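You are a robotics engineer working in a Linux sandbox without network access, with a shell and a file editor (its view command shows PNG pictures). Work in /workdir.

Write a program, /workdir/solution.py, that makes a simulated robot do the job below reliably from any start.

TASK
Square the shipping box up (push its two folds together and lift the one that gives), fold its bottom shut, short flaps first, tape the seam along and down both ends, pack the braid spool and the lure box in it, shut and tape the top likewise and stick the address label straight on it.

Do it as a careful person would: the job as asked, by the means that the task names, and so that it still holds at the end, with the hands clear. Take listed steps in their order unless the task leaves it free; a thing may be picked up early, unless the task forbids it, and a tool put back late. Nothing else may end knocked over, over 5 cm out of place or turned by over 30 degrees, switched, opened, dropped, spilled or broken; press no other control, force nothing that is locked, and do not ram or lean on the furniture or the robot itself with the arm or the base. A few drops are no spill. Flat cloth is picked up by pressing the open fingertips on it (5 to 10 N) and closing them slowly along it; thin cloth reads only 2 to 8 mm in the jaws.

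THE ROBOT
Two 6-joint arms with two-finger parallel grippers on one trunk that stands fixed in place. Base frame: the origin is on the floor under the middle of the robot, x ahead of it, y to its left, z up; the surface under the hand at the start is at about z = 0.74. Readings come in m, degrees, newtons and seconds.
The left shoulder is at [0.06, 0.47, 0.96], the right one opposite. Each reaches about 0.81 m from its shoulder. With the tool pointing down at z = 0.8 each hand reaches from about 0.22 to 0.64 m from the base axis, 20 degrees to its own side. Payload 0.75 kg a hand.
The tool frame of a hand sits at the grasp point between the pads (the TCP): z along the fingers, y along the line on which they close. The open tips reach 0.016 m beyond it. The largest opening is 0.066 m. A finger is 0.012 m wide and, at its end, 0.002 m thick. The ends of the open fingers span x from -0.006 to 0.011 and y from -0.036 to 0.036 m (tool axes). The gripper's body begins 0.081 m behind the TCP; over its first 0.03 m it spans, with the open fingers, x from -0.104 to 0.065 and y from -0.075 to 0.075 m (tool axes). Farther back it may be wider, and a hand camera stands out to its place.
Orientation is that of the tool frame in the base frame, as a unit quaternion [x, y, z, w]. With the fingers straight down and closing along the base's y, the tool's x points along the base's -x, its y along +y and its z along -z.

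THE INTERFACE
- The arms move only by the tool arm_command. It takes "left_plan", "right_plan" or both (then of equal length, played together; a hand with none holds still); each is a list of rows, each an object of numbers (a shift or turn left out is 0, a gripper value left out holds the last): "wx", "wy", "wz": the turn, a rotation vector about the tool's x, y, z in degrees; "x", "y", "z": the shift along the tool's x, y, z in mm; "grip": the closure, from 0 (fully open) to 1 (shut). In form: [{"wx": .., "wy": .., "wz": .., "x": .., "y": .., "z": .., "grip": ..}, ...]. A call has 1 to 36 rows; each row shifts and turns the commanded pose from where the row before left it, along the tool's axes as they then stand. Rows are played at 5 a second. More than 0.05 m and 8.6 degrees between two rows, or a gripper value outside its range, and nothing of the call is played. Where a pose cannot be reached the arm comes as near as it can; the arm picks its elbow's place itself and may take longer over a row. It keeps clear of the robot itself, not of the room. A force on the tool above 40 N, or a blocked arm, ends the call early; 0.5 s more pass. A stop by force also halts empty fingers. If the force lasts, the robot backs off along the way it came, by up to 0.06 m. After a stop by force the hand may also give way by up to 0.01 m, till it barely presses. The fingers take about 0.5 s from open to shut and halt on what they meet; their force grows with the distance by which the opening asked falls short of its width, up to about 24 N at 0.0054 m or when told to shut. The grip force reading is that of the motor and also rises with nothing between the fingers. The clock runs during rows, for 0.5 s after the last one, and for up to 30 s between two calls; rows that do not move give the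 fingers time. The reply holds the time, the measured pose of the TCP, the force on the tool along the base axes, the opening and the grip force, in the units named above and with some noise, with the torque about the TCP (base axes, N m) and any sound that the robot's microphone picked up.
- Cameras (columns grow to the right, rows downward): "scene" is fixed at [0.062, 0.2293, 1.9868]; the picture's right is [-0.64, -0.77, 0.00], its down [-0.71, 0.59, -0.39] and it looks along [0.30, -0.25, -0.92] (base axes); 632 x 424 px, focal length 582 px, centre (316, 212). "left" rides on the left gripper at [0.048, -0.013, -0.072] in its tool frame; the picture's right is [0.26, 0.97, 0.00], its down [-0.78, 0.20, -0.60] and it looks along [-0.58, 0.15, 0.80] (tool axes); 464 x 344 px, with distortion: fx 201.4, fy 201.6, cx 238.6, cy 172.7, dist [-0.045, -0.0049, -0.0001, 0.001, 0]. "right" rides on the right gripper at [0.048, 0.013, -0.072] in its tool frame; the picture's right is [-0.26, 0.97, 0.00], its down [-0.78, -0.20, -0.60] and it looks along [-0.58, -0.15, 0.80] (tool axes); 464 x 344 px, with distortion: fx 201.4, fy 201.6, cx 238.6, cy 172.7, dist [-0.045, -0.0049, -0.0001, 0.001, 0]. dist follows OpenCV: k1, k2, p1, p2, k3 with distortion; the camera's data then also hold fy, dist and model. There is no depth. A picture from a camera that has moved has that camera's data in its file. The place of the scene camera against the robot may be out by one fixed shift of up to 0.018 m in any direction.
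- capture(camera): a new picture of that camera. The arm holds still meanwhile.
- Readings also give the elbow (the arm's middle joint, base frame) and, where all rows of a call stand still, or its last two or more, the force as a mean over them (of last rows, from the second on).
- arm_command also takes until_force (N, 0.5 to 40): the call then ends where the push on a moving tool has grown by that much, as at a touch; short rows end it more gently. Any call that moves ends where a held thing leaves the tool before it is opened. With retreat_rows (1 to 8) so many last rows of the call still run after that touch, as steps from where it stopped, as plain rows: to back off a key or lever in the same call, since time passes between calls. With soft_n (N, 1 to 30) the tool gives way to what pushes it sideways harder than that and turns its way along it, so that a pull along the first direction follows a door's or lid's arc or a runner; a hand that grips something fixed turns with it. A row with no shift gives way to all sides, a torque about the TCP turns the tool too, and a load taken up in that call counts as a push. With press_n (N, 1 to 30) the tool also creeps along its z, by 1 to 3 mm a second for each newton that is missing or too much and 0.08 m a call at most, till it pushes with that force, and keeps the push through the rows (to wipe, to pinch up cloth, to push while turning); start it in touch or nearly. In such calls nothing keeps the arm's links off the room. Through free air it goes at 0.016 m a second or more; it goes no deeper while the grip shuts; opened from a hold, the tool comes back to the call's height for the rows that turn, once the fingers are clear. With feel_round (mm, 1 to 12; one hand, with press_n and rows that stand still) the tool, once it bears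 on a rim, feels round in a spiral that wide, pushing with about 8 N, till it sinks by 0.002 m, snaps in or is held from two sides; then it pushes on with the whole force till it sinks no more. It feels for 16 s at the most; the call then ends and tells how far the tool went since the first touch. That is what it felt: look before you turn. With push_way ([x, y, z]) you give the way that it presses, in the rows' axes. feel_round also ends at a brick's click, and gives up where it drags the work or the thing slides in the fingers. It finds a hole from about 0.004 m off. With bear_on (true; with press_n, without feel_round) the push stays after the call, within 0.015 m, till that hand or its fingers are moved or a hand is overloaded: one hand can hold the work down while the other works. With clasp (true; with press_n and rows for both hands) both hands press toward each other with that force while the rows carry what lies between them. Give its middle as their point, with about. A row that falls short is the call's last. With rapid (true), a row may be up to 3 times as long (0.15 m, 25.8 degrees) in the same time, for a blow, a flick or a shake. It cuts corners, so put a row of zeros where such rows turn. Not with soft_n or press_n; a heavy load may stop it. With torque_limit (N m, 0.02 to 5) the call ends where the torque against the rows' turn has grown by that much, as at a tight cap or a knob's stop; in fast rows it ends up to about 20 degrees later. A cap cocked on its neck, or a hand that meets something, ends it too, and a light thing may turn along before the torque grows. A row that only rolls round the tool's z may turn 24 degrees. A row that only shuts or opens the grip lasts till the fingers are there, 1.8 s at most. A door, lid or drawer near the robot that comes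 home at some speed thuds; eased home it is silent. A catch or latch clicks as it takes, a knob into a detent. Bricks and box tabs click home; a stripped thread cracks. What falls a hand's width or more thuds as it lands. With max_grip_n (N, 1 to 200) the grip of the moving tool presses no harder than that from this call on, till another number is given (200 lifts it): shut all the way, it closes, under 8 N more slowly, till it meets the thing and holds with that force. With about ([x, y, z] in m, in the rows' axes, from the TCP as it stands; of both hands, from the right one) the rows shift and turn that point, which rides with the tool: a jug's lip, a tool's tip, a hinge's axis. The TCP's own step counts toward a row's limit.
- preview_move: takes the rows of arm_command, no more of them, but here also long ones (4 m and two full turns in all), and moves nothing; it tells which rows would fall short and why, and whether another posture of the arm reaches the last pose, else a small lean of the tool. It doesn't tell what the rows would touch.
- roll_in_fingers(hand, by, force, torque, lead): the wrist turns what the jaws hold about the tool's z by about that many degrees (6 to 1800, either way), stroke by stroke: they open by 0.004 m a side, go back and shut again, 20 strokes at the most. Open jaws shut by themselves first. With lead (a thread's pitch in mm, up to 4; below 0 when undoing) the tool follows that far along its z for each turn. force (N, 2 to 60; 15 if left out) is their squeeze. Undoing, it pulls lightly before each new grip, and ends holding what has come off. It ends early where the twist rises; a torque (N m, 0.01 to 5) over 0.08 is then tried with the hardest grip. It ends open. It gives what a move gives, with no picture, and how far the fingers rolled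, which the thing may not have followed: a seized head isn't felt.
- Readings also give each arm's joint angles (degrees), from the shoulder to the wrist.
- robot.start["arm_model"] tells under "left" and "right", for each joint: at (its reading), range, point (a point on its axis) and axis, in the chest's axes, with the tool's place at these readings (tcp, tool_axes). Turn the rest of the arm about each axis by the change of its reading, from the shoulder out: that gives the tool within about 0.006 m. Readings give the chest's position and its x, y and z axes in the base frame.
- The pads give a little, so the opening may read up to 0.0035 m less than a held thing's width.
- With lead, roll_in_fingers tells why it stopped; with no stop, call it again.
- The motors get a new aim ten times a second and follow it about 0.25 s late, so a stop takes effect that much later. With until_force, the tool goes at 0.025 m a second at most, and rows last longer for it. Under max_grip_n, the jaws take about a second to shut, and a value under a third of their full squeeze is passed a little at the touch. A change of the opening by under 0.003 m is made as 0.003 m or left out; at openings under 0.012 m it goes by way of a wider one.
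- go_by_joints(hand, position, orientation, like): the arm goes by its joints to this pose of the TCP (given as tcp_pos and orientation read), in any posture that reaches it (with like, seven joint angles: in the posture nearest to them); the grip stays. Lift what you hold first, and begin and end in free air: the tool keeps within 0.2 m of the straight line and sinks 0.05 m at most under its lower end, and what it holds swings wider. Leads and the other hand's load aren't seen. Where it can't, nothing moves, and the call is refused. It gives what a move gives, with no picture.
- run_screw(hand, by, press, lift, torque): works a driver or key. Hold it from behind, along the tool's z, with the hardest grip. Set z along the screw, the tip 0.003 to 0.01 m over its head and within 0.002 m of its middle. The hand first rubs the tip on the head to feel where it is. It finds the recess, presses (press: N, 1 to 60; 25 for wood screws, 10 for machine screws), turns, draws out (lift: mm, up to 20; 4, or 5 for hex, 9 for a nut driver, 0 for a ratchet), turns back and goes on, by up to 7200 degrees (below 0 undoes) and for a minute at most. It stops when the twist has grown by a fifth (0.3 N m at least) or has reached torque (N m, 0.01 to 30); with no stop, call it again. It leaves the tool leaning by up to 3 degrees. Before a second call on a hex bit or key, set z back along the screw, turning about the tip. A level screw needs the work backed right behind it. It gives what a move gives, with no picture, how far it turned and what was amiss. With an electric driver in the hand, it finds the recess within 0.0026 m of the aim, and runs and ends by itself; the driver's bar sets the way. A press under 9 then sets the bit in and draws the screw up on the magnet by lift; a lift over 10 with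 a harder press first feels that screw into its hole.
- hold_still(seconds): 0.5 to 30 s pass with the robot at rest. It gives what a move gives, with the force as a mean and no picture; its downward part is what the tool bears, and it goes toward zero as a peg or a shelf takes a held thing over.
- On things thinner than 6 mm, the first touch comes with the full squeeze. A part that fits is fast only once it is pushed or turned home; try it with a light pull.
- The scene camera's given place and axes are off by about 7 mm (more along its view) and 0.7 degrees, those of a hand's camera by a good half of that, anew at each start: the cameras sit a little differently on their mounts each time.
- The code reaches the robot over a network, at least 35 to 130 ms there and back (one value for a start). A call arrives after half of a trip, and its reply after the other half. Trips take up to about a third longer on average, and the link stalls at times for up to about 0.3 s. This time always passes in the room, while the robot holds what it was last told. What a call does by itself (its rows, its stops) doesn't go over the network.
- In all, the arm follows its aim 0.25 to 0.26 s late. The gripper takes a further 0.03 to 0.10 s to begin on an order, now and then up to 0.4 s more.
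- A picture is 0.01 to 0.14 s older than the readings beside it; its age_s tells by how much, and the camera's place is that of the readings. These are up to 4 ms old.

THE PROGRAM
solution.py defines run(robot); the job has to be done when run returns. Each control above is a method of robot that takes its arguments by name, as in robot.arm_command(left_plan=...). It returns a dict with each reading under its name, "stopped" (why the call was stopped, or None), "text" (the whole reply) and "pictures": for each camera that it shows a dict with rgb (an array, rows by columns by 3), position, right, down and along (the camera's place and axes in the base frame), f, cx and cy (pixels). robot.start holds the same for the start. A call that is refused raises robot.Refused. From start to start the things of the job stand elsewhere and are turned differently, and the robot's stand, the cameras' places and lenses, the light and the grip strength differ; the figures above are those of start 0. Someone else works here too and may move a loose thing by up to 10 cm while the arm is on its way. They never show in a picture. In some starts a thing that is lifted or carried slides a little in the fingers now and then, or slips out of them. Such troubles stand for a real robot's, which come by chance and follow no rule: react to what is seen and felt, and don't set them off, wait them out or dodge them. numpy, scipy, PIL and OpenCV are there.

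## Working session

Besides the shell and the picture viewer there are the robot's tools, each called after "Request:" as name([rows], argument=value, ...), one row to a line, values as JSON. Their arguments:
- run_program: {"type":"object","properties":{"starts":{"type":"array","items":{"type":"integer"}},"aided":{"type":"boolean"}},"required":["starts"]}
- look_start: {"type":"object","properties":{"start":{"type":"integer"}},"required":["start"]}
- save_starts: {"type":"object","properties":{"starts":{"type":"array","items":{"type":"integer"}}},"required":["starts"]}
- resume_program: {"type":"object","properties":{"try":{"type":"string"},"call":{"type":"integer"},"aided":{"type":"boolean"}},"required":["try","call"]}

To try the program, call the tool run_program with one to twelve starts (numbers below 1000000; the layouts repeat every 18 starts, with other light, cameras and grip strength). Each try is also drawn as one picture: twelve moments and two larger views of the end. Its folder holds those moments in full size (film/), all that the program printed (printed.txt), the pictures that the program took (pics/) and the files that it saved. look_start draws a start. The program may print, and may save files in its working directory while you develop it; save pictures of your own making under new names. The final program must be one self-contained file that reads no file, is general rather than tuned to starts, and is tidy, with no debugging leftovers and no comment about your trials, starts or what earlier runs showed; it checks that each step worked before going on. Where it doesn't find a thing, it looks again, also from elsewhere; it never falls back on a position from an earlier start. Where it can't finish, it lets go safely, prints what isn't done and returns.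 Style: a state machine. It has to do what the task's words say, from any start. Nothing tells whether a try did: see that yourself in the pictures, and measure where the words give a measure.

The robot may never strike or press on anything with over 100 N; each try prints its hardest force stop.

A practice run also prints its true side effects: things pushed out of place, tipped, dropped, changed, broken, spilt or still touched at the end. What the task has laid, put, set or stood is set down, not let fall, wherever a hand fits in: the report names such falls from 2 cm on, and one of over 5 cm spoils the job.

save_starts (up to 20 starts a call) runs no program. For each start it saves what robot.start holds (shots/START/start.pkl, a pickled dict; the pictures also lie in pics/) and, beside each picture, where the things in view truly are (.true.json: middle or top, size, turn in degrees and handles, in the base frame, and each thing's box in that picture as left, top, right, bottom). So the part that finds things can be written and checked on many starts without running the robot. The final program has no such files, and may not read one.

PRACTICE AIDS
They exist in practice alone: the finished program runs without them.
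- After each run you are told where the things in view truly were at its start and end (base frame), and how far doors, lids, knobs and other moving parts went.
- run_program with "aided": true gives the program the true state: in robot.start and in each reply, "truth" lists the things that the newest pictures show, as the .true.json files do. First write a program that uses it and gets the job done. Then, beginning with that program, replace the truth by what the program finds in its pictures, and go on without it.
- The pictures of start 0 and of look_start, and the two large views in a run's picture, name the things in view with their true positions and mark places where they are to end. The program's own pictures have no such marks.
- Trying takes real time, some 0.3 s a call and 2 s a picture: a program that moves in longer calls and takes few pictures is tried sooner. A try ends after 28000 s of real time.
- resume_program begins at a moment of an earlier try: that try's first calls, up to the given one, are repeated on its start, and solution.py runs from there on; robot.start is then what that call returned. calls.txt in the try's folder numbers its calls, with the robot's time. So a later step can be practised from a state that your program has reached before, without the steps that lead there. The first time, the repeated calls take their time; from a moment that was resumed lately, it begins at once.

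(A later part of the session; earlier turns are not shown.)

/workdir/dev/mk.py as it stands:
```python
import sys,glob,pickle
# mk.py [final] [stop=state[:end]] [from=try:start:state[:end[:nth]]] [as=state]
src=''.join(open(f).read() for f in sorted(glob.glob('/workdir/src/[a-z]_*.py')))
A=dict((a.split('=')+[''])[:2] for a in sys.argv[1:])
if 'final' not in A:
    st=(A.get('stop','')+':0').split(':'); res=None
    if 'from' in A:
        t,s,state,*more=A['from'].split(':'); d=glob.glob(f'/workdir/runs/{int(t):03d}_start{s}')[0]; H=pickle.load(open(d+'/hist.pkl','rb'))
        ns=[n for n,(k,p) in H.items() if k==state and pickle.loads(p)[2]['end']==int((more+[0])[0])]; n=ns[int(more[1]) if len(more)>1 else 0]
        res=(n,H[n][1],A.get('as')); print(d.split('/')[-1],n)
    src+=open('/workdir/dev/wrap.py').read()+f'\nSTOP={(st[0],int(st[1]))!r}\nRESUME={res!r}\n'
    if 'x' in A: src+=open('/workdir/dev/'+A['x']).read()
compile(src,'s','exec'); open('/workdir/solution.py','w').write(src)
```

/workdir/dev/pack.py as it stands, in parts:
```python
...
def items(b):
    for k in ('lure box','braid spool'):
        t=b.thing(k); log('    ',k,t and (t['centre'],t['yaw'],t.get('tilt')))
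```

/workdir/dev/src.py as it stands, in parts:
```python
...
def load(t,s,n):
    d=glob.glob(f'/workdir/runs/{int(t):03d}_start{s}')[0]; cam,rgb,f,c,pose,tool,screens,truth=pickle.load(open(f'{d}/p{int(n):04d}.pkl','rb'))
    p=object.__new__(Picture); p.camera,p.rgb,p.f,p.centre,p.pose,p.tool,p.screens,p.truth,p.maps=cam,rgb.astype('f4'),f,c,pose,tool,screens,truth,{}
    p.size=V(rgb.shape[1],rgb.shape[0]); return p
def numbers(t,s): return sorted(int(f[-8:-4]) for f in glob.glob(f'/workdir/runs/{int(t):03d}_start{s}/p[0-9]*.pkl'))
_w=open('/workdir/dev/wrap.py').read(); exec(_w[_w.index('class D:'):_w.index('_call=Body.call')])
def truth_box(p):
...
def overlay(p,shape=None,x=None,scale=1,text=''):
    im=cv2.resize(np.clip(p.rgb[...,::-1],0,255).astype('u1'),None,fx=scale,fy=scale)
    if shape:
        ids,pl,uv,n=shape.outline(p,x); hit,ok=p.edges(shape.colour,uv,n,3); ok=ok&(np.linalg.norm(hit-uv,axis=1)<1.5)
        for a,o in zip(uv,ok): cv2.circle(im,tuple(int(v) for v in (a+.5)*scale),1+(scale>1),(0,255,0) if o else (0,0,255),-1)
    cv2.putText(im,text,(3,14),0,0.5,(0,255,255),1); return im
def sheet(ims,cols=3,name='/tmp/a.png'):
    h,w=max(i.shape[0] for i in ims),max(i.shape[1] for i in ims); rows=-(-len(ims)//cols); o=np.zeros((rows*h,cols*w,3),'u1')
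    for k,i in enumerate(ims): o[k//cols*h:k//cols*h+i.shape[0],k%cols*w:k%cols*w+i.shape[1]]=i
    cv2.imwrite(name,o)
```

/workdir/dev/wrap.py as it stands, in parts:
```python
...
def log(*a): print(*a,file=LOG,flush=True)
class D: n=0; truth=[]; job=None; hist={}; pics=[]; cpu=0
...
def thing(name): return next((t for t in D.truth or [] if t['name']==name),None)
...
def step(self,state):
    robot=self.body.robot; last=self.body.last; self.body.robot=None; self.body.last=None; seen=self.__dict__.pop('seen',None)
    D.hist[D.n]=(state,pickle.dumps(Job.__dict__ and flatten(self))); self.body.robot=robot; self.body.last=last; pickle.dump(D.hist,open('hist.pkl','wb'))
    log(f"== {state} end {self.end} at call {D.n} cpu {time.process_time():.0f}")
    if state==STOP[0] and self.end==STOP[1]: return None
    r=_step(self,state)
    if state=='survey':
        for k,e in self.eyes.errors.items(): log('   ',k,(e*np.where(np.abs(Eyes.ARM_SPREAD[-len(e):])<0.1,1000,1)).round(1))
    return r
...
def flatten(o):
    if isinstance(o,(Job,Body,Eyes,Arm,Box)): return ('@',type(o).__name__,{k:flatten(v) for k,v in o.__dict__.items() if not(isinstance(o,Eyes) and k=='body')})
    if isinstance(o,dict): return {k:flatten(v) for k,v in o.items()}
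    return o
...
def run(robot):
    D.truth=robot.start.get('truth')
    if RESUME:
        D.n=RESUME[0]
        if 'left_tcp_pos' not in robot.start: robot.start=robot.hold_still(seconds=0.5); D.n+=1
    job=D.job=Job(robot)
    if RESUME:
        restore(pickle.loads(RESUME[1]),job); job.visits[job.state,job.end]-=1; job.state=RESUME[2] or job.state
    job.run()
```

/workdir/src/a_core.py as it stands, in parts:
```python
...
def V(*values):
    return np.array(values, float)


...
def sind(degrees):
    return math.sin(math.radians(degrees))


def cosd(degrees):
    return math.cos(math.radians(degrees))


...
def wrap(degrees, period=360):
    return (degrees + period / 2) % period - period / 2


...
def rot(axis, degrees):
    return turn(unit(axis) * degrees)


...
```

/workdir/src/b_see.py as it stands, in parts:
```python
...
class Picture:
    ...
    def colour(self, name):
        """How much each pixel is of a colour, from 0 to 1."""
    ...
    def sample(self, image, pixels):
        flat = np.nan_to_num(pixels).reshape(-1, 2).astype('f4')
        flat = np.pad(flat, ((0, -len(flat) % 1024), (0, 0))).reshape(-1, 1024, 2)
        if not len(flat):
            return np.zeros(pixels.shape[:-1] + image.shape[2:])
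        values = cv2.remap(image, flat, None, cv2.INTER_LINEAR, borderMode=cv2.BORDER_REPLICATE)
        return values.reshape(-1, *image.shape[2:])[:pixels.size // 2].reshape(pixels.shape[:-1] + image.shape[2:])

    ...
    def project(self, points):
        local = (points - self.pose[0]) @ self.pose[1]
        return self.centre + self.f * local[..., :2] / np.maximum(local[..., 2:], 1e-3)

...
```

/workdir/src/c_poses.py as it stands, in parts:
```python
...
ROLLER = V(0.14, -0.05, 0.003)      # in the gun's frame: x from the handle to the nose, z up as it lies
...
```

```bash
cd /workdir; cat src/c_poses.py; cat src/d_job.py
```

```text
# ------------------------------------------------------------------------ poses at the work

PARK = {'left': (V(0.30, 0.42, 1.05), DOWN), 'right': (V(0.30, -0.52, 1.08), DOWN)}
CAMERA_AT = {'left': V(0.048, -0.013, -0.072), 'right': V(0.048, 0.013, -0.072)}
CAMERA_ALONG = {'left': V(-0.58, 0.15, 0.80), 'right': V(-0.58, -0.15, 0.80)}
LOWER_FINGER = V(0, 0.033, 0.016)


def look(hand, target, R, distance, above=14):
    """The pose with the tool axes R whose camera sees the target so many degrees above its middle."""
    along = CAMERA_ALONG[hand]
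    return target - R @ (unit(rot(np.cross(Z, along), -above) @ along) * distance + CAMERA_AT[hand]), R


def blank_hold(hand, box, z):
    """Shut fingers on the flat box."""
    if hand == 'left':
        across = np.clip(-0.185 - box.middle[1], 0, 0.06)
        return at(box.on_front(-0.035, across, z), box.axes @ lean(V(-0.4, 1, 0), 35, rot(Z, -68) @ DOWN))
    return at(box.on_back(-0.02, -0.06, z), box.axes @ lean(V(0, -1, 0), 15, rot(Z, 68) @ DOWN))


def flap_hook(box, x, z):
    """The right hand's lower fingertip at a place from the hinge of the flat box's back flap."""
    return at(box.on_back(x - 0.051, 0.01, z), box.axes @ lean(-X, 45, rot(Z, 90) @ DOWN), LOWER_FINGER)


def back_pinch(box, splay, radius=0.073):
    out = box.axes @ V(-cosd(splay), 0, sind(splay))
    return box.on_back(-0.051, 0.01, 0.002) + radius * out, frame_x(-out, -box.axes[:, 1])


def front_pinch(box, splay, radius=0.062):
    out = box.axes @ V(-cosd(splay), 0, -sind(splay))
    return box.on_front(-0.051, -0.08, -0.002) + radius * out, frame_x(-out, -box.axes[:, 1])


def flap_pinch(hand, box, splay):
    """A hand on its long flap of the standing box."""
    return front_pinch(box, splay, 0.068) if hand == 'left' else back_pinch(box, splay, 0.068)


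def short_push(rim, end, inward, z, leaning):
    m, S = rim
    out = S[:, 0] * end
    R = lean(-S[:, 1], 5, lean(out, leaning, rot(Z, -end * 35) @ frame_y(-Z, -S[:, 0])))
    return at(m + out * (0.12 - inward) + Z * z, R)


def short_sweep(rim, end):
    """Shut fingers fold a short flap in, and on down into the box so that it stays level."""
    path = []
    for fold in range(-25, 126, 6):
        radius = 0.058 - max(fold, 0) * 0.00002
        path.append(short_push(rim, end, radius * sind(fold) - 0.004 * max(0, cosd(fold)),
                               radius * cosd(fold) - 0.002, 19 + 6 * max(0, 1 - fold / 90)))
    return path + chain(path[-1], [short_push(rim, end, 0.034, -0.052, 10), short_push(rim, end, 0.014, -0.06, 6)], 0.005)


def long_push(rim, side, fold, z=0.0):
    """Shut fingers on the outside of a long flap: the left hand's on the front one (side 1)."""
    m, S = rim
    out = S[:, 1] * side
    if side > 0:
        R = lean(out, 26, lean(-S[:, 0], 28, frame_x(-Z, 0.6 * out - S[:, 0])))
    else:
        R = lean(out, 38 - 0.3 * min(0, fold) + 0.1 * max(fold, 0), frame_x(-Z, out))
    return at(m - 0.052 * S[:, 0] + out * (0.086 - 0.062 * sind(fold) + 0.004 * max(0, cosd(fold)))
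              + Z * (0.003 + 0.062 * cosd(fold) + z), R)


def facing(toward, leaning):
    """Tool axes with the wrist and its camera leaning toward a level direction."""
    return lean(toward, leaning, frame_x(-Z, toward))


def wrist_toward(point, toward, leaning):
    return at(point, facing(toward, leaning))


def straddle(rim, across, z):
    """The open left hand with a fingertip on each long flap."""
    m, S = rim
    return wrist_toward(m + S @ V(0.01, across, z), rot(Z, -28) @ -S[:, 0], 45)


def side_hold(rim, z):
    """The left hand on the front flap, clear of the seam."""
    m, S = rim
    return wrist_toward(m + S @ V(-0.03, 0.058, z), rot(Z, 18) @ S[:, 1], 42)


def clasp(hand, middle, yaw, turned, slant, gap=0.0):
    """Open fingertips on a long wall; the box is `turned` about the line between the two hands."""
    across = rot(Z, yaw) @ Y
    out = across if hand == 'left' else -across
    up = rot(across, turned + (-18 if hand == 'left' else 30)) @ Z
    slant *= 0.8 if hand == 'left' and slant > 0 else 1
    return at(middle + out * (0.087 + 0.006 * abs(sind(slant)) + gap), frame_x(-out * cosd(slant) - up * sind(slant), up))


def label_pinch(point, along, pitch):
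    return at(point, frame_y(along * cosd(pitch) - Z * sind(pitch), Z))


ROLLER = V(0.14, -0.05, 0.003)      # in the gun's frame: x from the handle to the nose, z up as it lies


def gun_axes(S, tilt):
    """The gun's axes over the seam, nose down, tilted so far toward the seam's near end."""
    return rot(S[:, 1], -tilt) @ np.column_stack([-Z, S[:, 0], -S[:, 1]])


def gun_tool(G, pitch):
    return frame_y(G @ V(cosd(pitch), 0, -sind(pitch)), -G[:, 1])


# ----------------------------------------------------------------------------------- the job

SURVEY = {'left': ((-61, -2, 123, -14, 19, 8), (-63, 18, 97, 18, 23, 107), (-82, 41, 57, 41, 61, 147), (-37, 37, 58, -25, 66, 123),
                   (-45, 39, 54, -35, 84, -4), (-31, 38, 67, -56, 75, -26), (-44, 1, 127, -110, 19, -94), (-82, 39, 60, 30, 63, -91)),
          'right': ((67, -28, 148, -53, 51, -31), (57, -9, 125, -35, 44, -105), (77, 38, 63, -51, 105, -92), (83, 35, 64, -30, 89, 142),
                    (17, 34, 69, 35, 91, 86), (-14, -26, 150, 66, 48, 133), (37, -43, 149, 18, 36, 53), (9, -26, 147, 55, 54, -2))}
FLAT_Z, BOTTOM_UP_Z, TOP_UP_Z = 0.747, 0.876, 0.793
WORK_YAW = -35
MOST_VISITS = 5


OWN_FLAP = {'left': FRONT, 'right': BACK}


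def spread(place=0.0, height=0.0, yaw=0.0, tilt=0.0, corner=0.0, flaps=0.0):
    return np.r_[place, place, height, yaw, tilt, tilt, corner, np.broadcast_to(flaps, 4), np.zeros(4)]


class Job:
    """The state machine: each state does one step, checks it, and returns the next state."""

    def __init__(self, robot):
        self.body = Body(robot)
        self.eyes = Eyes(self.body)
        self.box, self.end = Box((0.42, -0.17, FLAT_Z), FLAT, 2), 0
        self.work, self.overbend = V(0.39, -0.115, 0), 148
        self.state, self.visits = 'survey', {}

    def run(self):
        while self.state:
            key = self.state, self.end
            self.visits[key] = self.visits.get(key, 0) + 1
            if self.visits[key] > MOST_VISITS:
                return
            self.state = self.step(self.state)

    def step(self, state):
        return getattr(self, state)()

    def tries(self):
        return self.visits[self.state, self.end]

    # ---- looking

    def see_box(self, cameras, guess=None, search=True, scan=(), **spreads):
        """Fits the box to new pictures; where it isn't at its guessed place, seeks it round that.
        The flaps named in `scan` are tried at all angles."""
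        guess, pictures = guess or self.box, self.eyes.take(*cameras)
        shape, spreads = guess.shape(), spread(**spreads)
        x, share, _ = shape.fit(pictures, guess.values(), spreads, (20, 12, 6, 3, 3))
        if share < 0.7 and search:
            start, _ = shape.search(pictures, guess.values(), 0.13, 40)
            x, share, _ = max((x, share, _), shape.fit(pictures, start, spreads), key=lambda fit: fit[1])
        for flap in scan:
            options = [x] + [np.where(np.arange(15) == 7 + flap, angle, x) for angle in range(-40, 91, 10)]
            x = max(options, key=lambda option: shape.evidence(pictures, option) + 3 * (option is x))
        if scan:
            x, share, _ = shape.fit(pictures, x, spreads, (8, 4, 3))
        if share < 0.5:
            raise Trouble('the box is not seen')
        self.box, self.pictures = guess.changed(x), pictures
        return self.box

    def inspect(self, scan=range(4)):
        """Looks at the standing box from three sides."""
        target = self.box.middle + 0.04 * Z
        self.body.swing(target[2] + 0.13, left=look('left', target, facing(unit(V(-0.3, 1, 0)), 10), 0.38),
                        right=look('right', target, facing(unit(V(-0.1, -1, 0)), 10), 0.38))
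        return self.see_box(['scene', *HANDS], scan=scan, place=0.015, yaw=5, corner=4, flaps=[6 * (flap in scan) for flap in range(4)])

    def park(self, *hands):
        self.body.swing(**{hand: PARK[hand] for hand in hands})

    # ---- squaring up

    def survey(self):
        body, eyes = self.body, self.eyes
        for hand in HANDS:
            body.reset(hand, PARK[hand])
        body.grip(left=0, right=0)
        pictures = eyes.take('scene')
        for hand in HANDS:
            for joints in SURVEY[hand]:
                body.swing(0.92, **{hand: fk(hand, joints)[:2]})
                pictures += eyes.take(hand)
            self.park(hand)
        pictures += eyes.take('scene')
        shape, values = self.box.shape(), self.box.values()
        found = [shape.search([picture], values, 0.18, 35) for picture in (pictures[0], pictures[-1])]
        if min(contrast for _, contrast in found) < 0.4:
            found = [shape.search(pictures, values, 0.18, 35)] * 2
        first, last = (self.box.changed(x) for x, _ in found)
        if not first.near(last, 0.02, 8):
            return 'survey'
        self.box, share = eyes.calibrate(pictures, last)
        self.seen = pictures
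        for hand in HANDS:
            body.reset(hand, PARK[hand])
        return 'place_blank' if share > 0.75 else 'survey'

    def place_blank(self):
        """Slides the flat box to where the right hand gets under its back flap; the left hand keeps it there."""
        body, box = self.body, self.see_box(['scene'], place=0.02, yaw=4)
        goal = box.moved((0.46, np.clip(box.middle[1], -0.25, -0.08), FLAT_Z), FLAT)
        hands = ('left',) if box.near(goal, 0.008, 3) else HANDS
        body.swing(0.85, dict.fromkeys(hands, 1), **{hand: blank_hold(hand, box, 0.12) for hand in hands})
        if not self.see_box(['scene', *hands], place=0.01, yaw=2).near(box, 0.012, 4):
            return 'place_blank'
        body.move(**{hand: blank_hold(hand, box, 0.02) for hand in hands})
        for hand in hands:
            body.press(hand, -5 * Z)
        body.move(0.004, **{hand: blank_hold(hand, box, 0.005) for hand in hands})
        if hands == HANDS:
            body.track(**{hand: [blank_hold(hand, on_way, 0.005) for on_way in box.way_to(goal, 0.006, 1.5)] for hand in HANDS})
            body.relax('right')
            body.shift(right=0.08 * Z)
            box = self.see_box(['scene', 'right'], goal, place=0.02, yaw=4)
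        if box.near(goal, 0.012, 6):
            return 'hook_flap'
        body.relax('left')
        body.shift(left=0.08 * Z)
        return 'place_blank'

    def hook_flap(self):
        """Gets a fingertip under the edge of the back flap and bends it up, so that it stays ajar."""
        body = self.body
        body.press('left', V(-2, 0, -12))
        body.swing(0.8, {'right': 0}, left=body.want('left'), right=flap_hook(self.box, -0.1, 0.04))
        box = self.see_box(['right', 'scene'], place=0.004, yaw=1)
        ajar = max(0, -box.flaps[BACK] - 4)
        low = -0.005 + 0.0003 * ajar + (0, 0.0015, -0.001)[(self.tries() - 1) % 3]
        body.move(0.008, right=flap_hook(box, -0.093, low))
        body.settle('right', within=0.001)
        body.move(0.003, right=flap_hook(box, -0.076, low + 0.001))
        body.play(right=[flap_hook(box, 0.009 + 0.00005 * angle - 0.085 * cosd(angle), low + 0.085 * sind(angle))
                         for angle in range(2, 63, 2)])
        body.move(0.012, right=flap_hook(box, -0.074, 0.088))
        body.move(right=backed(back_pinch(box, 45), 0.06))
        box.flaps[BACK] = -20
        box = self.see_box(['right', 'scene'], scan=[BACK], place=0.01, yaw=4, flaps=(0, 0, 6, 0))
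        return 'pinch_flap' if box.flaps[BACK] < -11 else 'hook_flap'

    def pinch_flap(self):
        """Pinches the back flap and bends it well back, away from the front flap."""
        body, box = self.body, self.box
        splay = np.clip(-box.flaps[BACK], 30, 50)
        pinch = back_pinch(box, splay)[0], back_pinch(box, 45)[1]
        body.move(right=backed(pinch, 0.04))
        body.move(0.01, right=pinch)
        body.move(rows=5, grip={'right': 1}, right=back_pinch(box, 42))
        body.grip(right=1)
        if not self.pinches_card('right'):
            body.grip(right=0)
            body.move(right=backed(pinch, 0.06))
            return 'hook_flap'
        body.play(right=[back_pinch(box, splay) for splay in (*range(46, 83, 4), 82, 82, 82, 82, *range(78, 47, -4))])
        return 'lift_blank'

    def pinches_card(self, hand):
        return 0.001 < self.body.opening(hand) < 0.0055

    def lift_blank(self):
        """Tips the flat box up on its far edge and lets it hang from the right hand."""
        body, box = self.body, self.box
        body.relax('left')
        body.shift(left=V(0, 0.03, 0.06))
        body.swing(0.95, {'left': 0.3}, left=look('left', V(0.39, -0.05, 0.93), facing(Y, 20), 0.33))
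        far, path = box.on_front(0.136, 0), []
        for angle in range(5, 61, 5):
            tilted = box.moved(box.middle, box.axes @ rot(Y, angle))
            path.append(tilted.moved(box.middle + far + angle * V(-0.0012, 0, 0.0004) - tilted.on_front(0.136, 0)))
        held = box.moved((0.39, -0.05, 0.925), rot(Z, 10) @ rot(X, -25) @ STANDING)
        body.play(right=[back_pinch(on_way, 48) for on_way in path + path[-1].way_to(held, 0.015, 4)])
        body.settle('right')
        self.box = held.moved(held.middle, rot(Z, 10) @ rot(X, -13) @ STANDING)
        self.box.middle += back_pinch(held, 48)[0] - back_pinch(self.box, 36)[0]
        self.box.flaps[BACK] = -36
        return 'take_front_flap'

    def take_front_flap(self):
        body = self.body
        body.wait(1)
        box = self.see_box(['scene', 'left'], search=False, place=0.01, height=0.01, yaw=4, tilt=6, corner=1,
                           flaps=(0, 0, 8, 0))
        viewpoint = body.want('left')
        body.swing(1.06, left=backed(front_pinch(box, 5), 0.055))
        body.move(0.01, left=front_pinch(box, 5))
        body.grip(left=1)
        if self.pinches_card('left'):
            return 'open_box'
        body.grip(left=0.3)
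        body.move(left=backed(front_pinch(box, 5), 0.055))
        body.swing(1.06, left=viewpoint)
        return 'take_front_flap'

    def open_box(self):
        """Draws the two flaps apart, bends the corners past square so that they stay, and sets the box down."""
        body, box = self.body, self.box
        upright = box.moved((0.40, -0.13, 0.905), rot(Z, 5) @ STANDING, 90)
        bent = upright.moved(upright.middle, corner=self.overbend)
        opening = box.way_to(upright, angle=2)
        splay = -box.flaps[BACK]
        parts = np.linspace(0, 1, len(opening))
        body.play(left=[front_pinch(on_way, 5 + 10 * k) for on_way, k in zip(opening, parts)],
                  right=[back_pinch(on_way, splay + (25 - splay) * k) for on_way, k in zip(opening, parts)])
        self.pinch_along(upright.way_to(bent, angle=2))
        body.wait(8)
        goal = upright.moved(self.work + 0.897 * Z, rot(Z, WORK_YAW) @ STANDING)
        down = goal.moved(self.work + BOTTOM_UP_Z * Z)
        self.pinch_along(bent.way_to(upright, angle=4) + upright.way_to(goal) + goal.way_to(down, 0.004))
        self.release_flaps(*HANDS)
        down.flaps[[FRONT, BACK]] = -2, -30
        self.box = down
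        return 'check_square'

    def pinch_along(self, boxes):
        self.body.play(left=[front_pinch(box, 15) for box in boxes], right=[back_pinch(box, 25) for box in boxes])

    def take_flaps(self, *hands):
        """Pinches the long flaps of the standing box, and tells whether the hands have them."""
        body = self.body
        pinches = {hand: flap_pinch(hand, self.box, -self.box.flaps[OWN_FLAP[hand]]) for hand in hands}
        body.swing(self.box.middle[2] + 0.16, dict.fromkeys(hands, 0.2), **{hand: backed(pinches[hand], 0.055) for hand in hands})
        body.move(0.012, **pinches)
        body.grip(**dict.fromkeys(hands, 1))
        if all(map(self.pinches_card, hands)):
            return True
        self.release_flaps(*hands)
        return False

    def release_flaps(self, *hands):
        self.body.grip(**dict.fromkeys(hands, 0.4))
        self.body.move(0.02, **{hand: backed(self.body.want(hand), 0.055) for hand in hands})

    def move_box(self, goal, *hands):
        """Takes the open box by its long flaps to another place on the table."""
        box = self.box
        if self.take_flaps(*hands):
            up = [one.moved(one.middle + 0.004 * Z) for one in (box, goal)]
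            way = box.way_to(up[0]) + up[0].way_to(up[1], 0.008) + up[1].way_to(goal)
            self.body.play(**{hand: [flap_pinch(hand, on_way, -box.flaps[OWN_FLAP[hand]]) for on_way in way] for hand in hands})
            self.release_flaps(*hands)
            self.box = goal

    def check_square(self):
        box = self.inspect([FRONT, BACK])
        if abs(box.corner - 90) < 8:
            return 'fold_short_flaps'
        self.overbend = 150 + 4 * self.tries() if box.corner < 90 else 50 - 4 * self.tries()
        return 'open_box' if self.take_flaps(*HANDS) else 'check_square'

    # ---- shutting an end

    def fold_short_flaps(self):
        """Folds both short flaps in, past level, and holds them there till they have taken the bend."""
        body, box = self.body, self.box
        goal = box.moved(self.work + box.middle[2] * Z, rot(Z, WORK_YAW) @ STANDING)
        if not box.near(goal, 0.016, 7):
            self.move_box(goal, *HANDS)
            self.inspect()
            return 'fold_short_flaps'
        paths = {'left': short_sweep(box.rim(), -1), 'right': short_sweep(box.rim(), 1)}
        body.swing(box.middle[2] + 0.16, dict.fromkeys(HANDS, 1), **{hand: shifted(path[0], 0.06 * Z) for hand, path in paths.items()})
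        body.move(0.015, **{hand: path[0] for hand, path in paths.items()})
        body.play(**paths)
        body.wait(8)
        body.play(**{hand: path[::-2][:12] + [shifted(path[10], 0.06 * Z)] for hand, path in paths.items()})
        box.flaps[[FAR, NEAR]] = 85
        box = self.inspect()
        return 'fold_long_flaps' if min(box.flaps[[FAR, NEAR]]) > 55 else 'fold_short_flaps'

    def fold_long_flaps(self):
        """Folds the front flap while the right hand holds the box, then the back flap; the left hand keeps both down."""
        body, box = self.body, self.box
        rim, splay = box.rim(), -box.flaps[BACK]
        front = rim[1][:, 1]
        if not self.take_flaps('right'):
            self.inspect()
            return 'fold_long_flaps'
        start = shifted(long_push(rim, 1, min(box.flaps[FRONT], 0) - 10), 0.015 * front)
        body.swing(rim[0][2] + 0.11, {'left': 1}, left=shifted(start, 0.05 * Z))
        body.move(0.015, left=start, right=flap_pinch('right', box, 20))
        body.move(0.01, left=long_push(rim, 1, 0))
        body.track(2, left=[long_push(rim, 1, fold) for fold in np.r_[np.linspace(5, 92, 18), 92, 92]])
        body.relax('left')
        body.move(rows=8, left=long_push(rim, 1, 90, -0.016))
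        if splay > 12:
            body.play(right=[flap_pinch('right', box, angle) for angle in (*range(16, -18, -4), *[-17] * 10, -12, -8, -4)])
        body.move(0.006, right=flap_pinch('right', box, 0))
        self.release_flaps('right')
        start = shifted(long_push(rim, -1, -10), -0.02 * front)
        body.move(right=shifted(start, 0.07 * Z), grip={'right': 1})
        body.move(0.02, right=start)
        body.track(right=[long_push(rim, -1, fold) for fold in np.linspace(-4, 93, 18)])
        body.relax('right')
        body.move(rows=5, right=long_push(rim, -1, 90, -0.004))
        body.shift(0.012, left=0.025 * front + 0.07 * Z)
        body.move(left=straddle(rim, 0.02, 0.07), grip={'left': 0})
        body.track(left=[straddle(rim, 0.018 * k, 0.05 * k) for k in np.linspace(1, 0, 11)])
        body.move(rows=3, left=straddle(rim, 0, -0.01))
        body.shift(right=0.05 * (Z - front))
        body.swing(rim[0][2] + 0.06, {'right': 0}, right=look('right', rim[0], facing(unit(V(0.2, -1, 0)), 25), 0.3))
        box.flaps[:4] = 90
        box = self.see_box(['scene', 'right'], scan=[FRONT, BACK], place=0.01, yaw=4, corner=2, flaps=(4, 0, 4, 0))
        return 'fetch_gun'

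    def fetch_gun(self):
        self.body.swing(0.95, right=(V(0.36, -0.47, 1.0), DOWN))
        self.eyes.take('right', 'scene')


def run(robot):
    Job(robot).run()
```

```bash
cd /workdir; python3 - <<'E'
s=open('dev/wrap.py').read()
s=s.replace("; seen=self.__dict__.pop('seen',None)\n","\n")
s=s.replace("for k,v in o.__dict__.items() if not(isinstance(o,Eyes) and k=='body')}","for k,v in o.__dict__.items() if not(isinstance(o,Eyes) and k=='body') and k not in('seen','pictures')}")
s=s.replace("if isinstance(o,(Job,Body,Eyes,Arm,Box)): return","if type(o).__name__ in('Job','Body','Eyes','Arm','Box','Gun','Item'): return")
s=s.replace("    job.run()\n","""    try: job.run()
    except Exception as e:
        import traceback; log(traceback.format_exc()); print('EXC',repr(e)[:200])
""")
open('dev/wrap.py','w').write(s)
E
python3 dev/mk.py; cat dev/L; cat dev/v.py; cat dev/src.py
```

```text
#!/bin/bash
# L try start [from-pattern] [lines] : the log of a try
d=$(ls -d /workdir/runs/$(printf %03d $1)_start$2); grep -v ' cap ' $d/log.txt | sed -n "/${3:-.}/,\$p" | head -${4:-200} | cut -c1-${W:-190}; grep -v '^ *File\|^ *[~^]\+$' $d/printed.txt | tail -${P:-0} | cut -c1-200
from src import *
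# v.py try start n n n [b] [c3] [s1.0]
a=sys.argv[3:]; o={x[0]:x[1:] for x in a if x[0].isalpha()}; N=numbers(*sys.argv[1:3]); ns=[]
for x in a:
    if x[0]=='-': ns+=N[int(x):]
    elif ':' in x: lo,hi=map(int,x.split(':')); ns+=[n for n in N if lo<=n<=hi]
    elif x[0].isdigit(): ns.append(int(x))
ims=[]
for n in ns:
    p=load(*sys.argv[1:3],n); b=truth_box(p) if 'b' in o else None; s=float(o.get('s',1))*(0.78 if p.camera=='scene' else 1)
    if 'k' in o and p.camera[0] not in o['k']: continue
    ims.append(overlay(p,b and b.shape(),b and b.values(),s,f'{n} {p.camera}'))
sheet(ims,int(o.get('c',3)))
import glob,pickle,time,sys,json
exec(''.join(open(f).read() for f in sorted(glob.glob('/workdir/src/[a-z]_*.py'))))
np.set_printoptions(suppress=True,linewidth=200)
class Fake:
    """replays one reading and picture"""
    def __init__(s,rd): s.start=rd
    def capture(s,camera): return dict(s.rd,text='',pictures={camera:s.pic})
def replay(data,body=None,eyes=None):
    f=Fake(data[0][2]); body=body or Body(f); body.robot=f; eyes=eyes or Eyes(body); pics=[]
    for cam,p,rd,*_ in data: f.rd,f.pic=rd,p; pics+=eyes.take(cam)
    return body,eyes,pics
def show(pic,shape,x,name,scale=1,reach=3):
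    im=cv2.resize(np.clip(pic.rgb[...,::-1],0,255).astype('u1'),None,fx=scale,fy=scale)
    ids,pl,uv,n=shape.outline(pic,x); hit,ok=pic.edges(shape.colour,uv,n,reach); ok=ok&(np.linalg.norm(hit-uv,axis=1)<1.5)
    for a,o in zip(uv,ok): cv2.circle(im,tuple(int(v) for v in (a+.5)*scale),1+(scale>1),(0,255,0) if o else (0,0,255),-1)
    cv2.imwrite(name,im)
def load(t,s,n):
    d=glob.glob(f'/workdir/runs/{int(t):03d}_start{s}')[0]; cam,rgb,f,c,pose,tool,screens,truth=pickle.load(open(f'{d}/p{int(n):04d}.pkl','rb'))
    p=object.__new__(Picture); p.camera,p.rgb,p.f,p.centre,p.pose,p.tool,p.screens,p.truth,p.maps=cam,rgb.astype('f4'),f,c,pose,tool,screens,truth,{}
    p.size=V(rgb.shape[1],rgb.shape[0]); return p
def numbers(t,s): return sorted(int(f[-8:-4]) for f in glob.glob(f'/workdir/runs/{int(t):03d}_start{s}/p[0-9]*.pkl'))
_w=open('/workdir/dev/wrap.py').read(); exec(_w[_w.index('class D:'):_w.index('_call=Body.call')])
def truth_box(p):
    D.truth=p.truth; b=true_box()
    if b: b.flaps=np.nan_to_num(b.flaps)
    return b
def overlay(p,shape=None,x=None,scale=1,text=''):
    im=cv2.resize(np.clip(p.rgb[...,::-1],0,255).astype('u1'),None,fx=scale,fy=scale)
    if shape:
        ids,pl,uv,n=shape.outline(p,x); hit,ok=p.edges(shape.colour,uv,n,3); ok=ok&(np.linalg.norm(hit-uv,axis=1)<1.5)
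        for a,o in zip(uv,ok): cv2.circle(im,tuple(int(v) for v in (a+.5)*scale),1+(scale>1),(0,255,0) if o else (0,0,255),-1)
    cv2.putText(im,text,(3,14),0,0.5,(0,255,255),1); return im
def sheet(ims,cols=3,name='/tmp/a.png'):
    h,w=max(i.shape[0] for i in ims),max(i.shape[1] for i in ims); rows=-(-len(ims)//cols); o=np.zeros((rows*h,cols*w,3),'u1')
    for k,i in enumerate(ims): o[k//cols*h:k//cols*h+i.shape[0],k%cols*w:k%cols*w+i.shape[1]]=i
    cv2.imwrite(name,o)
```

Request:
run_program(starts=[0], aided=true)

```text
start 0: the program ran to its end; ended at 330 s after 148 calls; force stops 0; side effects: order carton back bottom is still touched; order carton front bottom is still touched; picture: runs/073_start0/film.png
truly, at the start (base frame, m): shipping box middle [0.4, -0.09, 0.742], turned -90.0 degrees; braid spool middle [0.358, 0.067, 0.76], turned -87.0 degrees; shipping box inside top [0.355, -0.09, 0.828], turned -90.0 degrees; lure box middle [0.29, 0.14, 0.757], turned -87.0 degrees; address label middle [0.52, 0.14, 0.815], turned -90.0 degrees; shipping box front bottom flap middle [0.306, -0.09, 0.742], turned to 0.0 degrees (shut 90.0, open 0.0); shipping box left bottom flap middle [0.31, -0.055, 0.749], turned to 0.0 degrees (shut 90.0, open 0.0); shipping box back bottom flap middle [0.306, -0.26, 0.752], turned to 0.0 degrees (shut 90.0, open 0.0); shipping box left wall middle [0.4, -0.055, 0.749], turned to 2.0 degrees (shut 90.0, open 0.0); shipping box back wall middle [0.4, -0.26, 0.752], turned to 178.0 degrees (shut 90.0, open 0.0); shipping box front top flap middle [0.494, -0.09, 0.742], turned to 0.0 degrees (shut 90.0, open 0.0); shipping box left top flap middle [0.49, -0.055, 0.749], turned to 0.0 degrees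 (shut 90.0, open 0.0); shipping box back top flap middle [0.494, -0.26, 0.752], turned to 0.0 degrees (shut 90.0, open 0.0); label feeder middle [0.546, 0.14, 0.777], turned -90.0 degrees; red tape gun middle [0.414, -0.491, 0.769], turned 10.0 degrees; leaflet middle [0.734, -0.175, 0.873], turned -90.0 degrees
truly, at the end (base frame, m): shipping box middle [0.446, -0.032, 0.876], turned 145.0 degrees; braid spool middle [0.358, 0.068, 0.76], turned -87.0 degrees; shipping box inside top [0.396, -0.103, 0.921], turned 145.0 degrees; lure box middle [0.29, 0.14, 0.757], turned -87.0 degrees; address label middle [0.52, 0.14, 0.815], turned -90.0 degrees; shipping box front bottom flap middle [0.421, -0.068, 0.927], turned to 90.3 degrees (shut 90.0, open 0.0); shipping box back bottom flap middle [0.366, -0.135, 0.927], turned to 90.3 degrees (shut 90.0, open 0.0); shipping box left bottom flap middle [0.459, -0.146, 0.923], turned to 90.0 degrees (shut 90.0, open 0.0); shipping box right bottom flap middle [0.328, -0.057, 0.923], turned to 90.0 degrees (shut 90.0, open 0.0); shipping box back wall middle [0.341, -0.17, 0.876], turned to 92.3 degrees (shut 90.0, open 0.0); shipping box left wall middle [0.493, -0.172, 0.876], turned to 87.7 degrees (shut 90.0, open 0.0); shipping box right wall middle [0.294, -0.031, 0.876], turned to 87.7 degrees (shut 90.0, open 0.0); shipping box back top flap middle [0.342, -0.168, 0.783], turned to 3.3 degrees (shut 90.0, open 0.0); shipping box left top flap middle [0.493, -0.172, 0.786], turned to -0.1 degrees (shut 90.0, open 0.0); shipping box right top flap middle [0.294, -0.031, 0.787], turned to 0.0 degrees (shut 90.0, open 0.0); red tape gun middle [0.414, -0.491, 0.769], turned 10.0 degrees
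truly, parts that move: shipping box front bottom flap turns from 90 (shut) to 0 (open) degrees: 0 at the start, -9.5 to 90.3 on the way, 90.3 at the end; shipping box left bottom flap turns from 90 (shut) to 0 (open) degrees: 0 at the start, 0 to 144.3 on the way, 90 at the end; shipping box back bottom flap turns from 90 (shut) to 0 (open) degrees: 0 at the start, -49 to 90.3 on the way, 90.3 at the end; shipping box left wall turns from 90 (shut) to 0 (open) degrees: 2 at the start, 2 to 135 on the way, 87.7 at the end; shipping box back wall turns from 90 (shut) to 0 (open) degrees: 178 at the start, 45 to 178 on the way, 92.3 at the end; shipping box front top flap turns from 90 (shut) to 0 (open) degrees: 0 at the start, 0 to 6.6 on the way, 0.6 at the end; shipping box left top flap turns from 90 (shut) to 0 (open) degrees: 0 at the start, -0.1 to 0 on the way, -0.1 at the end; shipping box back top flap turns from 90 (shut) to 0 (open) degrees: 0 at the start, -1.8 to 3.5 on the way, 3.3 at the end
```

```bash
cd /workdir; W=150 dev/L 73 0 '== hook_flap' 200 | grep -v '^ *fit' | grep '==\|seen\|!!'; cd dev; python3 v.py 73 0 -6 b
```

```text
== hook_flap end 0 at call 58 cpu 4
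      seen 461 -171 747 yaw 90 up 0.00 c2 [0 0 0 0 0 0 0 0] ERR -7 0 0 [ 0.1  0.  -0.4] c0
      seen 474 -164 747 yaw 95 up 0.00 c2 [0 0 -19 0 0 0 0 0] ERR -6 0 0 [ 0.1  0.  -0. ] c0
== pinch_flap end 0 at call 69 cpu 5
== lift_blank end 0 at call 74 cpu 5
== take_front_flap end 0 at call 78 cpu 5
      seen 385 -38 919 yaw 10 up -0.97 c3 [0 0 -36 0 0 0 0 0] ERR -5 -1 0 [ 0.   0.6 -0.2] c-1
== open_box end 0 at call 84 cpu 5
== check_square end 0 at call 91 cpu 5
      seen 390 -104 876 yaw -36 up -1.00 c88 [0 0 -29 0 0 0 0 0] ERR -6 1 0 [ 0.   0.  -0.2] c-0
== fold_short_flaps end 0 at call 95 cpu 7
      seen 387 -99 876 yaw -37 up -1.00 c87 [-1 84 -30 72 0 0 0 0] ERR -6 2 0 [0.  0.  0.2] c-0
== fold_long_flaps end 0 at call 104 cpu 9
      seen 388 -100 876 yaw -35 up -1.00 c89 [90 90 18 90 0 0 0 0] ERR -6 1 0 [ 0.   0.  -0.1] c1
== fetch_gun end 0 at call 145 cpu 10
```

View /tmp/a.png

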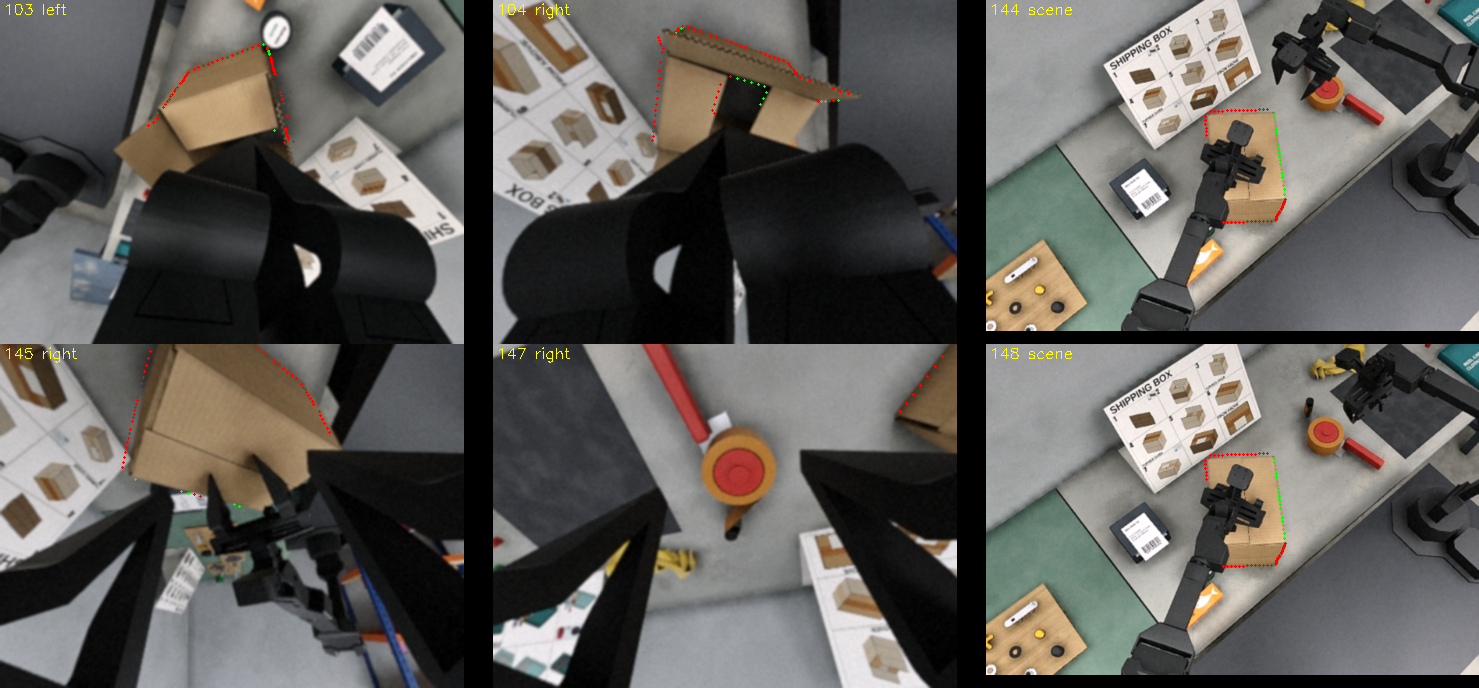

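```bash
cd /workdir; cat dev/gun2.py; for r in 055 058 060; do echo "#### $r"; sed -n '/^def exp/,$p' runs/${r}_start4/solution.py; done
```

```text
ROLLER=V(0.14,-0.05,0.003)
def gframe(S,lam): return rot(S[:,1],-lam)@np.column_stack([-Z,S[:,0],-S[:,1]])
def gtool(G,psi): return frame(G@V(cosd(psi),0,-sind(psi)),-G[:,1])
GRIP2=V(-0.048,-0.017,-0.011)-ROLLER
def gpose(m,S,a,z,lam,psi=55,l=0,grip=GRIP2):
    G=gframe(S,lam); return at(m+S@V(a,l,z)+G@grip,gtool(G,psi))
def gboxes(Q,G):
    o={'handle':bx(-.153,-.033,-.029,-.005,-.016,.016),'roll':bx(-.005,.085,-.04,.05,-.03,.03),'roll2':bx(-.017,.097,-.02,.03,-.03,.03),'roll3':bx(.015,.065,-.052,.062,-.03,.03),'nose':bx(.09,.148,-.058,-.03,-.03,.03)}
    return place(o,Q-G@ROLLER,G)
def gtrue(b,m=None,S=None):
    t=b.thing('red tape gun')
    if not t: log('    no gun'); return
    c=V(*t['centre']); h=V(*t['handles'][0]); p,R=b.pose('right'); gy=-R[:,1]; d=c-h; gx=unit(d-gy*(d@gy)); gz=np.cross(gx,gy)
    de=math.degrees(math.atan2(d@gy,d@gx))-10.4; G=rot(gz,de)@np.column_stack([gx,gy,gz])
    Q=c+G@ROLLER; b.mem['grip']=G.T@(p+R@TIP-Q); b.mem['psi']=math.degrees(math.atan2(gx@R[:,0],gx@R[:,2]))
    o=f"    gun: grip {(b.mem['grip']*1000).round()} psi {b.mem['psi']:.0f} de {de:.0f}"
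    if m is not None: g=S.T@G[:,0]; o+=f' roller {(S.T@(Q-m)*1000).round()} lam {math.degrees(math.atan2(g[0],-g[2])):.0f} off {math.degrees(math.asin(g[1])):.0f}'
    log(o,'felt',b.felt('right')[:3].round(1)); return Q,G
def side_hold(m,S,a,z,l=0.058,ln=42,off=18):
    d=rot(Z,off)@S[:,1]; return at(m+S@V(a,l,z),lean(d,ln,frame_x(-Z,d)))
def gun_down(c,yaw,h='right'):
    G=rot(Z,yaw); tip=c+G@V(-0.048,-0.017,-0.006); w=math.degrees(math.atan2(*(tip-SH[h])[1::-1])); rel=yaw-w
    if abs(rel)<9: yaw=w+math.copysign(9,rel+3)
    return tip,rot(Z,yaw)
#### 055
def exp(b):
    m,S=stand_frame(b); b.mem.update(m=m,S=S); A=0.01
    up=lambda w,z,o=0:(w[0]+Z*z+S[:,1]*o,w[1]); R=lambda a,dz=0:long2(m,S,-1,a,dz=dz)
    b.move(right=up(R(-10),0.07,-0.02),grip={'right':1}); b.move(right=up(R(-10),0.0,-0.02))
    b.track({'right':[R(-10+k*5.7) for k in range(1,19)]},every=3,extra=0); b.relax(); b.move(right=R(90,-0.004),n=5); b.box()
    b.rel(left=S@V(0,0.025,0.07),step=0.012); b.move(left=straddle(m,S,A,0.07,0.02),grip={'left':0}); b.settle('left'); b.box()
    b.track({'left':[straddle(m,S,A,0.05-k*0.005,0.018-k*0.0018) for k in range(0,11)]},every=3,extra=0); b.box()
    b.move(left=straddle(m,S,A,-0.01),n=3); b.box()
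    b.rel(right=S@V(0,-0.05,0.05)); b.move(right=(V(0.33,-0.33,1.03),DOWN),grip={'right':0}); b.box()
    b.move(right=(V(0.40,-0.47,0.95),DOWN)); b.cap('scene','right')
    t=b.thing('red tape gun'); tip,G=gun_down(V(*t['centre']),t['yaw']); R=gtool(G,90); b.mem.update(tip=tip,G=G)
    b.jmove('right',*at(tip+Z*0.07,R)); b.settle('right'); b.cap('right')
    b.move(right=at(tip,R),step=0.015); b.settle('right')
    b.move(grip={'right':1},n=6,max_grip_n=10); gtrue(b)
    r=0.195
    b.play({'right':[at(tip+G@V(r*(1-cosd(a)),0,r*sind(a)),R) for a in range(3,31,3)]}); gtrue(b)
    b.move(grip={'right':1},n=3,max_grip_n=200); gtrue(b)
    b.move(right=(V(0.40,-0.48,1.05),None)); gtrue(b)
    b.jmove('right',*gpose(m,S,0.18,0.02,0,l=-0.03)); gtrue(b,m,S); b.cap('left','scene')
#### 058
def exp(b):
    m,S=stand_frame(b); b.mem.update(m=m,S=S); gtrue(b,m,S); T=dict(g=b.mem['grip'],psi=b.mem['psi'],l=0)
    def go(a,z,lam,F=V(0,0,0),step=0.008,gain=0.8):
        G=gframe(S,lam); b.exert('right',(S@F,-G@T['g']),(4*Z,G@V(0.07,0.015,0)))
        b.move(right=gpose(m,S,a,z,lam,psi=T['psi'],grip=T['g'],l=T['l']),step=step,n=3); Q,_=gtrue(b,m,S); T['l']-=gain*((Q-m)@S[:,1])
    err=lambda:S.T@(b.pose('right')[0]-b.want('right')[0])
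    go(0.17,-0.02,-20,step=0.03,gain=0); T=dict(g=b.mem['grip'],psi=b.mem['psi'],l=0)
    go(0.15,-0.05,-20); W=V(-3.8,0,0)
    go(0.119,-0.05,-20,W); go(0.119,-0.03,-10,W); go(0.119,-0.01,-3,W); z=-0.01
    while z<0.035 and err()[0]>-0.012:
        z+=0.005; go(0.119,z,0,W,gain=0)
    D=V(0,0,-6); z-=0.002; go(0.08,z,0,D); b.box()
    b.relax(); b.via('left',(b.want('left')[0]+S@V(-0.01,0,0.05),None),side_hold(m,S,-0.03,0.03)); b.move(left=side_hold(m,S,-0.03,-0.008),step=0.01); b.box()
    for a,lam in((0.04,10),(0,18),(-0.04,24),(-0.09,30)):
        z+=np.clip(err()[2],-0.004,0.004); go(a,z,lam,D)
    b.box(); b.cap('scene'); b.mem.update(z=z,T=T)
    for a,lam in((-0.115,40),(-0.13,52),(-0.14,62)): go(a,z,lam,D)
    for a,dz,lam in((-0.125,-0.02,66),(-0.125,-0.035,68),(-0.125,-0.05,68),(-0.125,-0.065,68)): go(a,z+dz,lam,V(4.5,0,0))
    b.box()
#### 060
def exp(b):
    m,S,T,z=(b.mem[k] for k in ('m','S','T','z'))
    def go(a,z,lam,F=V(0,0,0),step=0.008,gain=0.8):
        G=gframe(S,lam); b.exert('right',(S@F,-G@T['g']),(4*Z,G@V(0.07,0.015,0)))
        b.move(right=gpose(m,S,a,z,lam,psi=T['psi'],grip=T['g'],l=T['l']),step=step,n=3); Q,_=gtrue(b,m,S); T['l']-=gain*((Q-m)@S[:,1])
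    D=V(0,0,-5)
    go(-0.115,z,40,D); go(-0.145,z-0.004,50,D); go(-0.148,z-0.04,58)
    for dz in (-0.04,-0.055,-0.075): go(-0.13,z+dz,60,V(3,0,0))
    b.box()
    go(-0.17,z-0.07,55); go(-0.19,z-0.02,35); go(-0.22,z+0.05,15); b.box()
    b.relax(); b.rel(left=(0,0,0.06)); b.move(left=(V(0.36,0.15,1.0),None))
    tip,G=b.mem['tip'],b.mem['G']; R=gtool(G,90)
    b.exert('right',(4*Z,V(0,0,0)))
    b.move(right=gpose(m,S,-0.1,0.06,0,l=-0.2)); b.move(right=gpose(m,S,0.12,0.0,0,l=-0.22)); b.cap('scene')
    b.jmove('right',V(0.40,-0.48,1.05),R); gtrue(b); r=0.195
    b.move(right=at(tip+G@V(r*(1-cosd(30)),0,r*sind(30)+0.02),R)); gtrue(b); gun(b)
    b.exert('right',(2*Z,V(0,0,0))); b.move(right=at(tip+G@V(r*(1-cosd(30)),0,r*sind(30)),R),step=0.006,grip={'right':1},max_grip_n=10); gtrue(b)
    b.play({'right':[at(tip+G@V(r*(1-cosd(a)),0,r*sind(a)),R) for a in range(27,-1,-3)]}); gtrue(b); gun(b)
    b.exert('right'); b.move(grip={'right':0},n=4,max_grip_n=200); b.rel(right=(0,0,0.1)); gun(b)
    p,R=look_pose('right',m+S@V(0.12,0,-0.03),lean(S[:,0],10,frame_x(-Z,S[:,0])),0.16,up=25); b.jmove('right',V(0.40,-0.48,1.05),DOWN); b.move(right=(p,R)); b.cap('right','scene')
```

```bash
cd /workdir/dev; cat > t3.py <<'E'
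from src import *
p=load(73,0,147); D.truth=p.truth; t=thing('red tape gun'); print(t)
c=V(*t['centre'])+V(-0.006,0.001,0); G=rot(Z,t['yaw'])
ims=[]
im=overlay(p,scale=3)
def dot(q,col): 
    a=p.project(c+G@q); cv2.circle(im,tuple(int(v) for v in (a+.5)*3),2,col,-1)
for a in range(0,360,10):
    dot(V(0.04+0.057*cosd(a),0.005+0.057*sind(a),0.024),(0,255,0)); dot(V(0.04+0.038*cosd(a),0.005+0.038*sind(a),0.027),(255,255,0))
for x in np.arange(-0.153,-0.03,0.01):
    for y in(-0.029,-0.005): dot(V(x,y,0.016),(0,255,0))
dot(ROLLER,(255,0,0)); dot(ROLLER+Z*0.026,(255,0,255))
a=im[0:700,400:1000]
o=[a]+[cv2.cvtColor(cv2.resize((p.colour(k)*255).astype('u1'),None,fx=3,fy=3),cv2.COLOR_GRAY2BGR)[0:700,400:1000] for k in('red','orange')]
sheet([cv2.resize(i,None,fx=.8,fy=.8) for i in o])
for name,q in dict(handle=(-0.09,-0.017,0.016),hub=(0.04,0.005,0.027),roll=(0.04,0.053,0.024),table=(0,0.1,-0.03)).items(): print(name,p.sample(p.rgb,p.project(c+G@V(*q))[None]))
E
python3 t3.py; ls ../runs/055_start4/pics | tail -8
```

```text
{'name': 'red tape gun', 'centre': [0.414, -0.491, 0.769], 'size': [0.307, 0.125, 0.058], 'yaw': 10.0, 'tilt': 0, 'foot_top_z': [0.74, 0.798], 'handles': [[0.325, -0.524, 0.769]]}
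handle [[174.4375   67.46484  66.3125 ]]
hub [[175.4375  54.1875  49.75  ]]
roll [[174.39746 117.65625  50.55371]]
table [[149.03516 149.66406 146.66406]]
164_right.json
164_right.png
170_right.json
170_right.png
182_left.json
182_left.png
183_scene.json
183_scene.png<string>:449: RuntimeWarning: divide by zero encountered in divide
<string>:449: RuntimeWarning: invalid value encountered in divide
/workdir/dev/t3.py:14: RuntimeWarning: invalid value encountered in cast
  o=[a]+[cv2.cvtColor(cv2.resize((p.colour(k)*255).astype('u1'),None,fx=3,fy=3),cv2.COLOR_GRAY2BGR)[0:700,400:1000] for k in('red','orange')]
```

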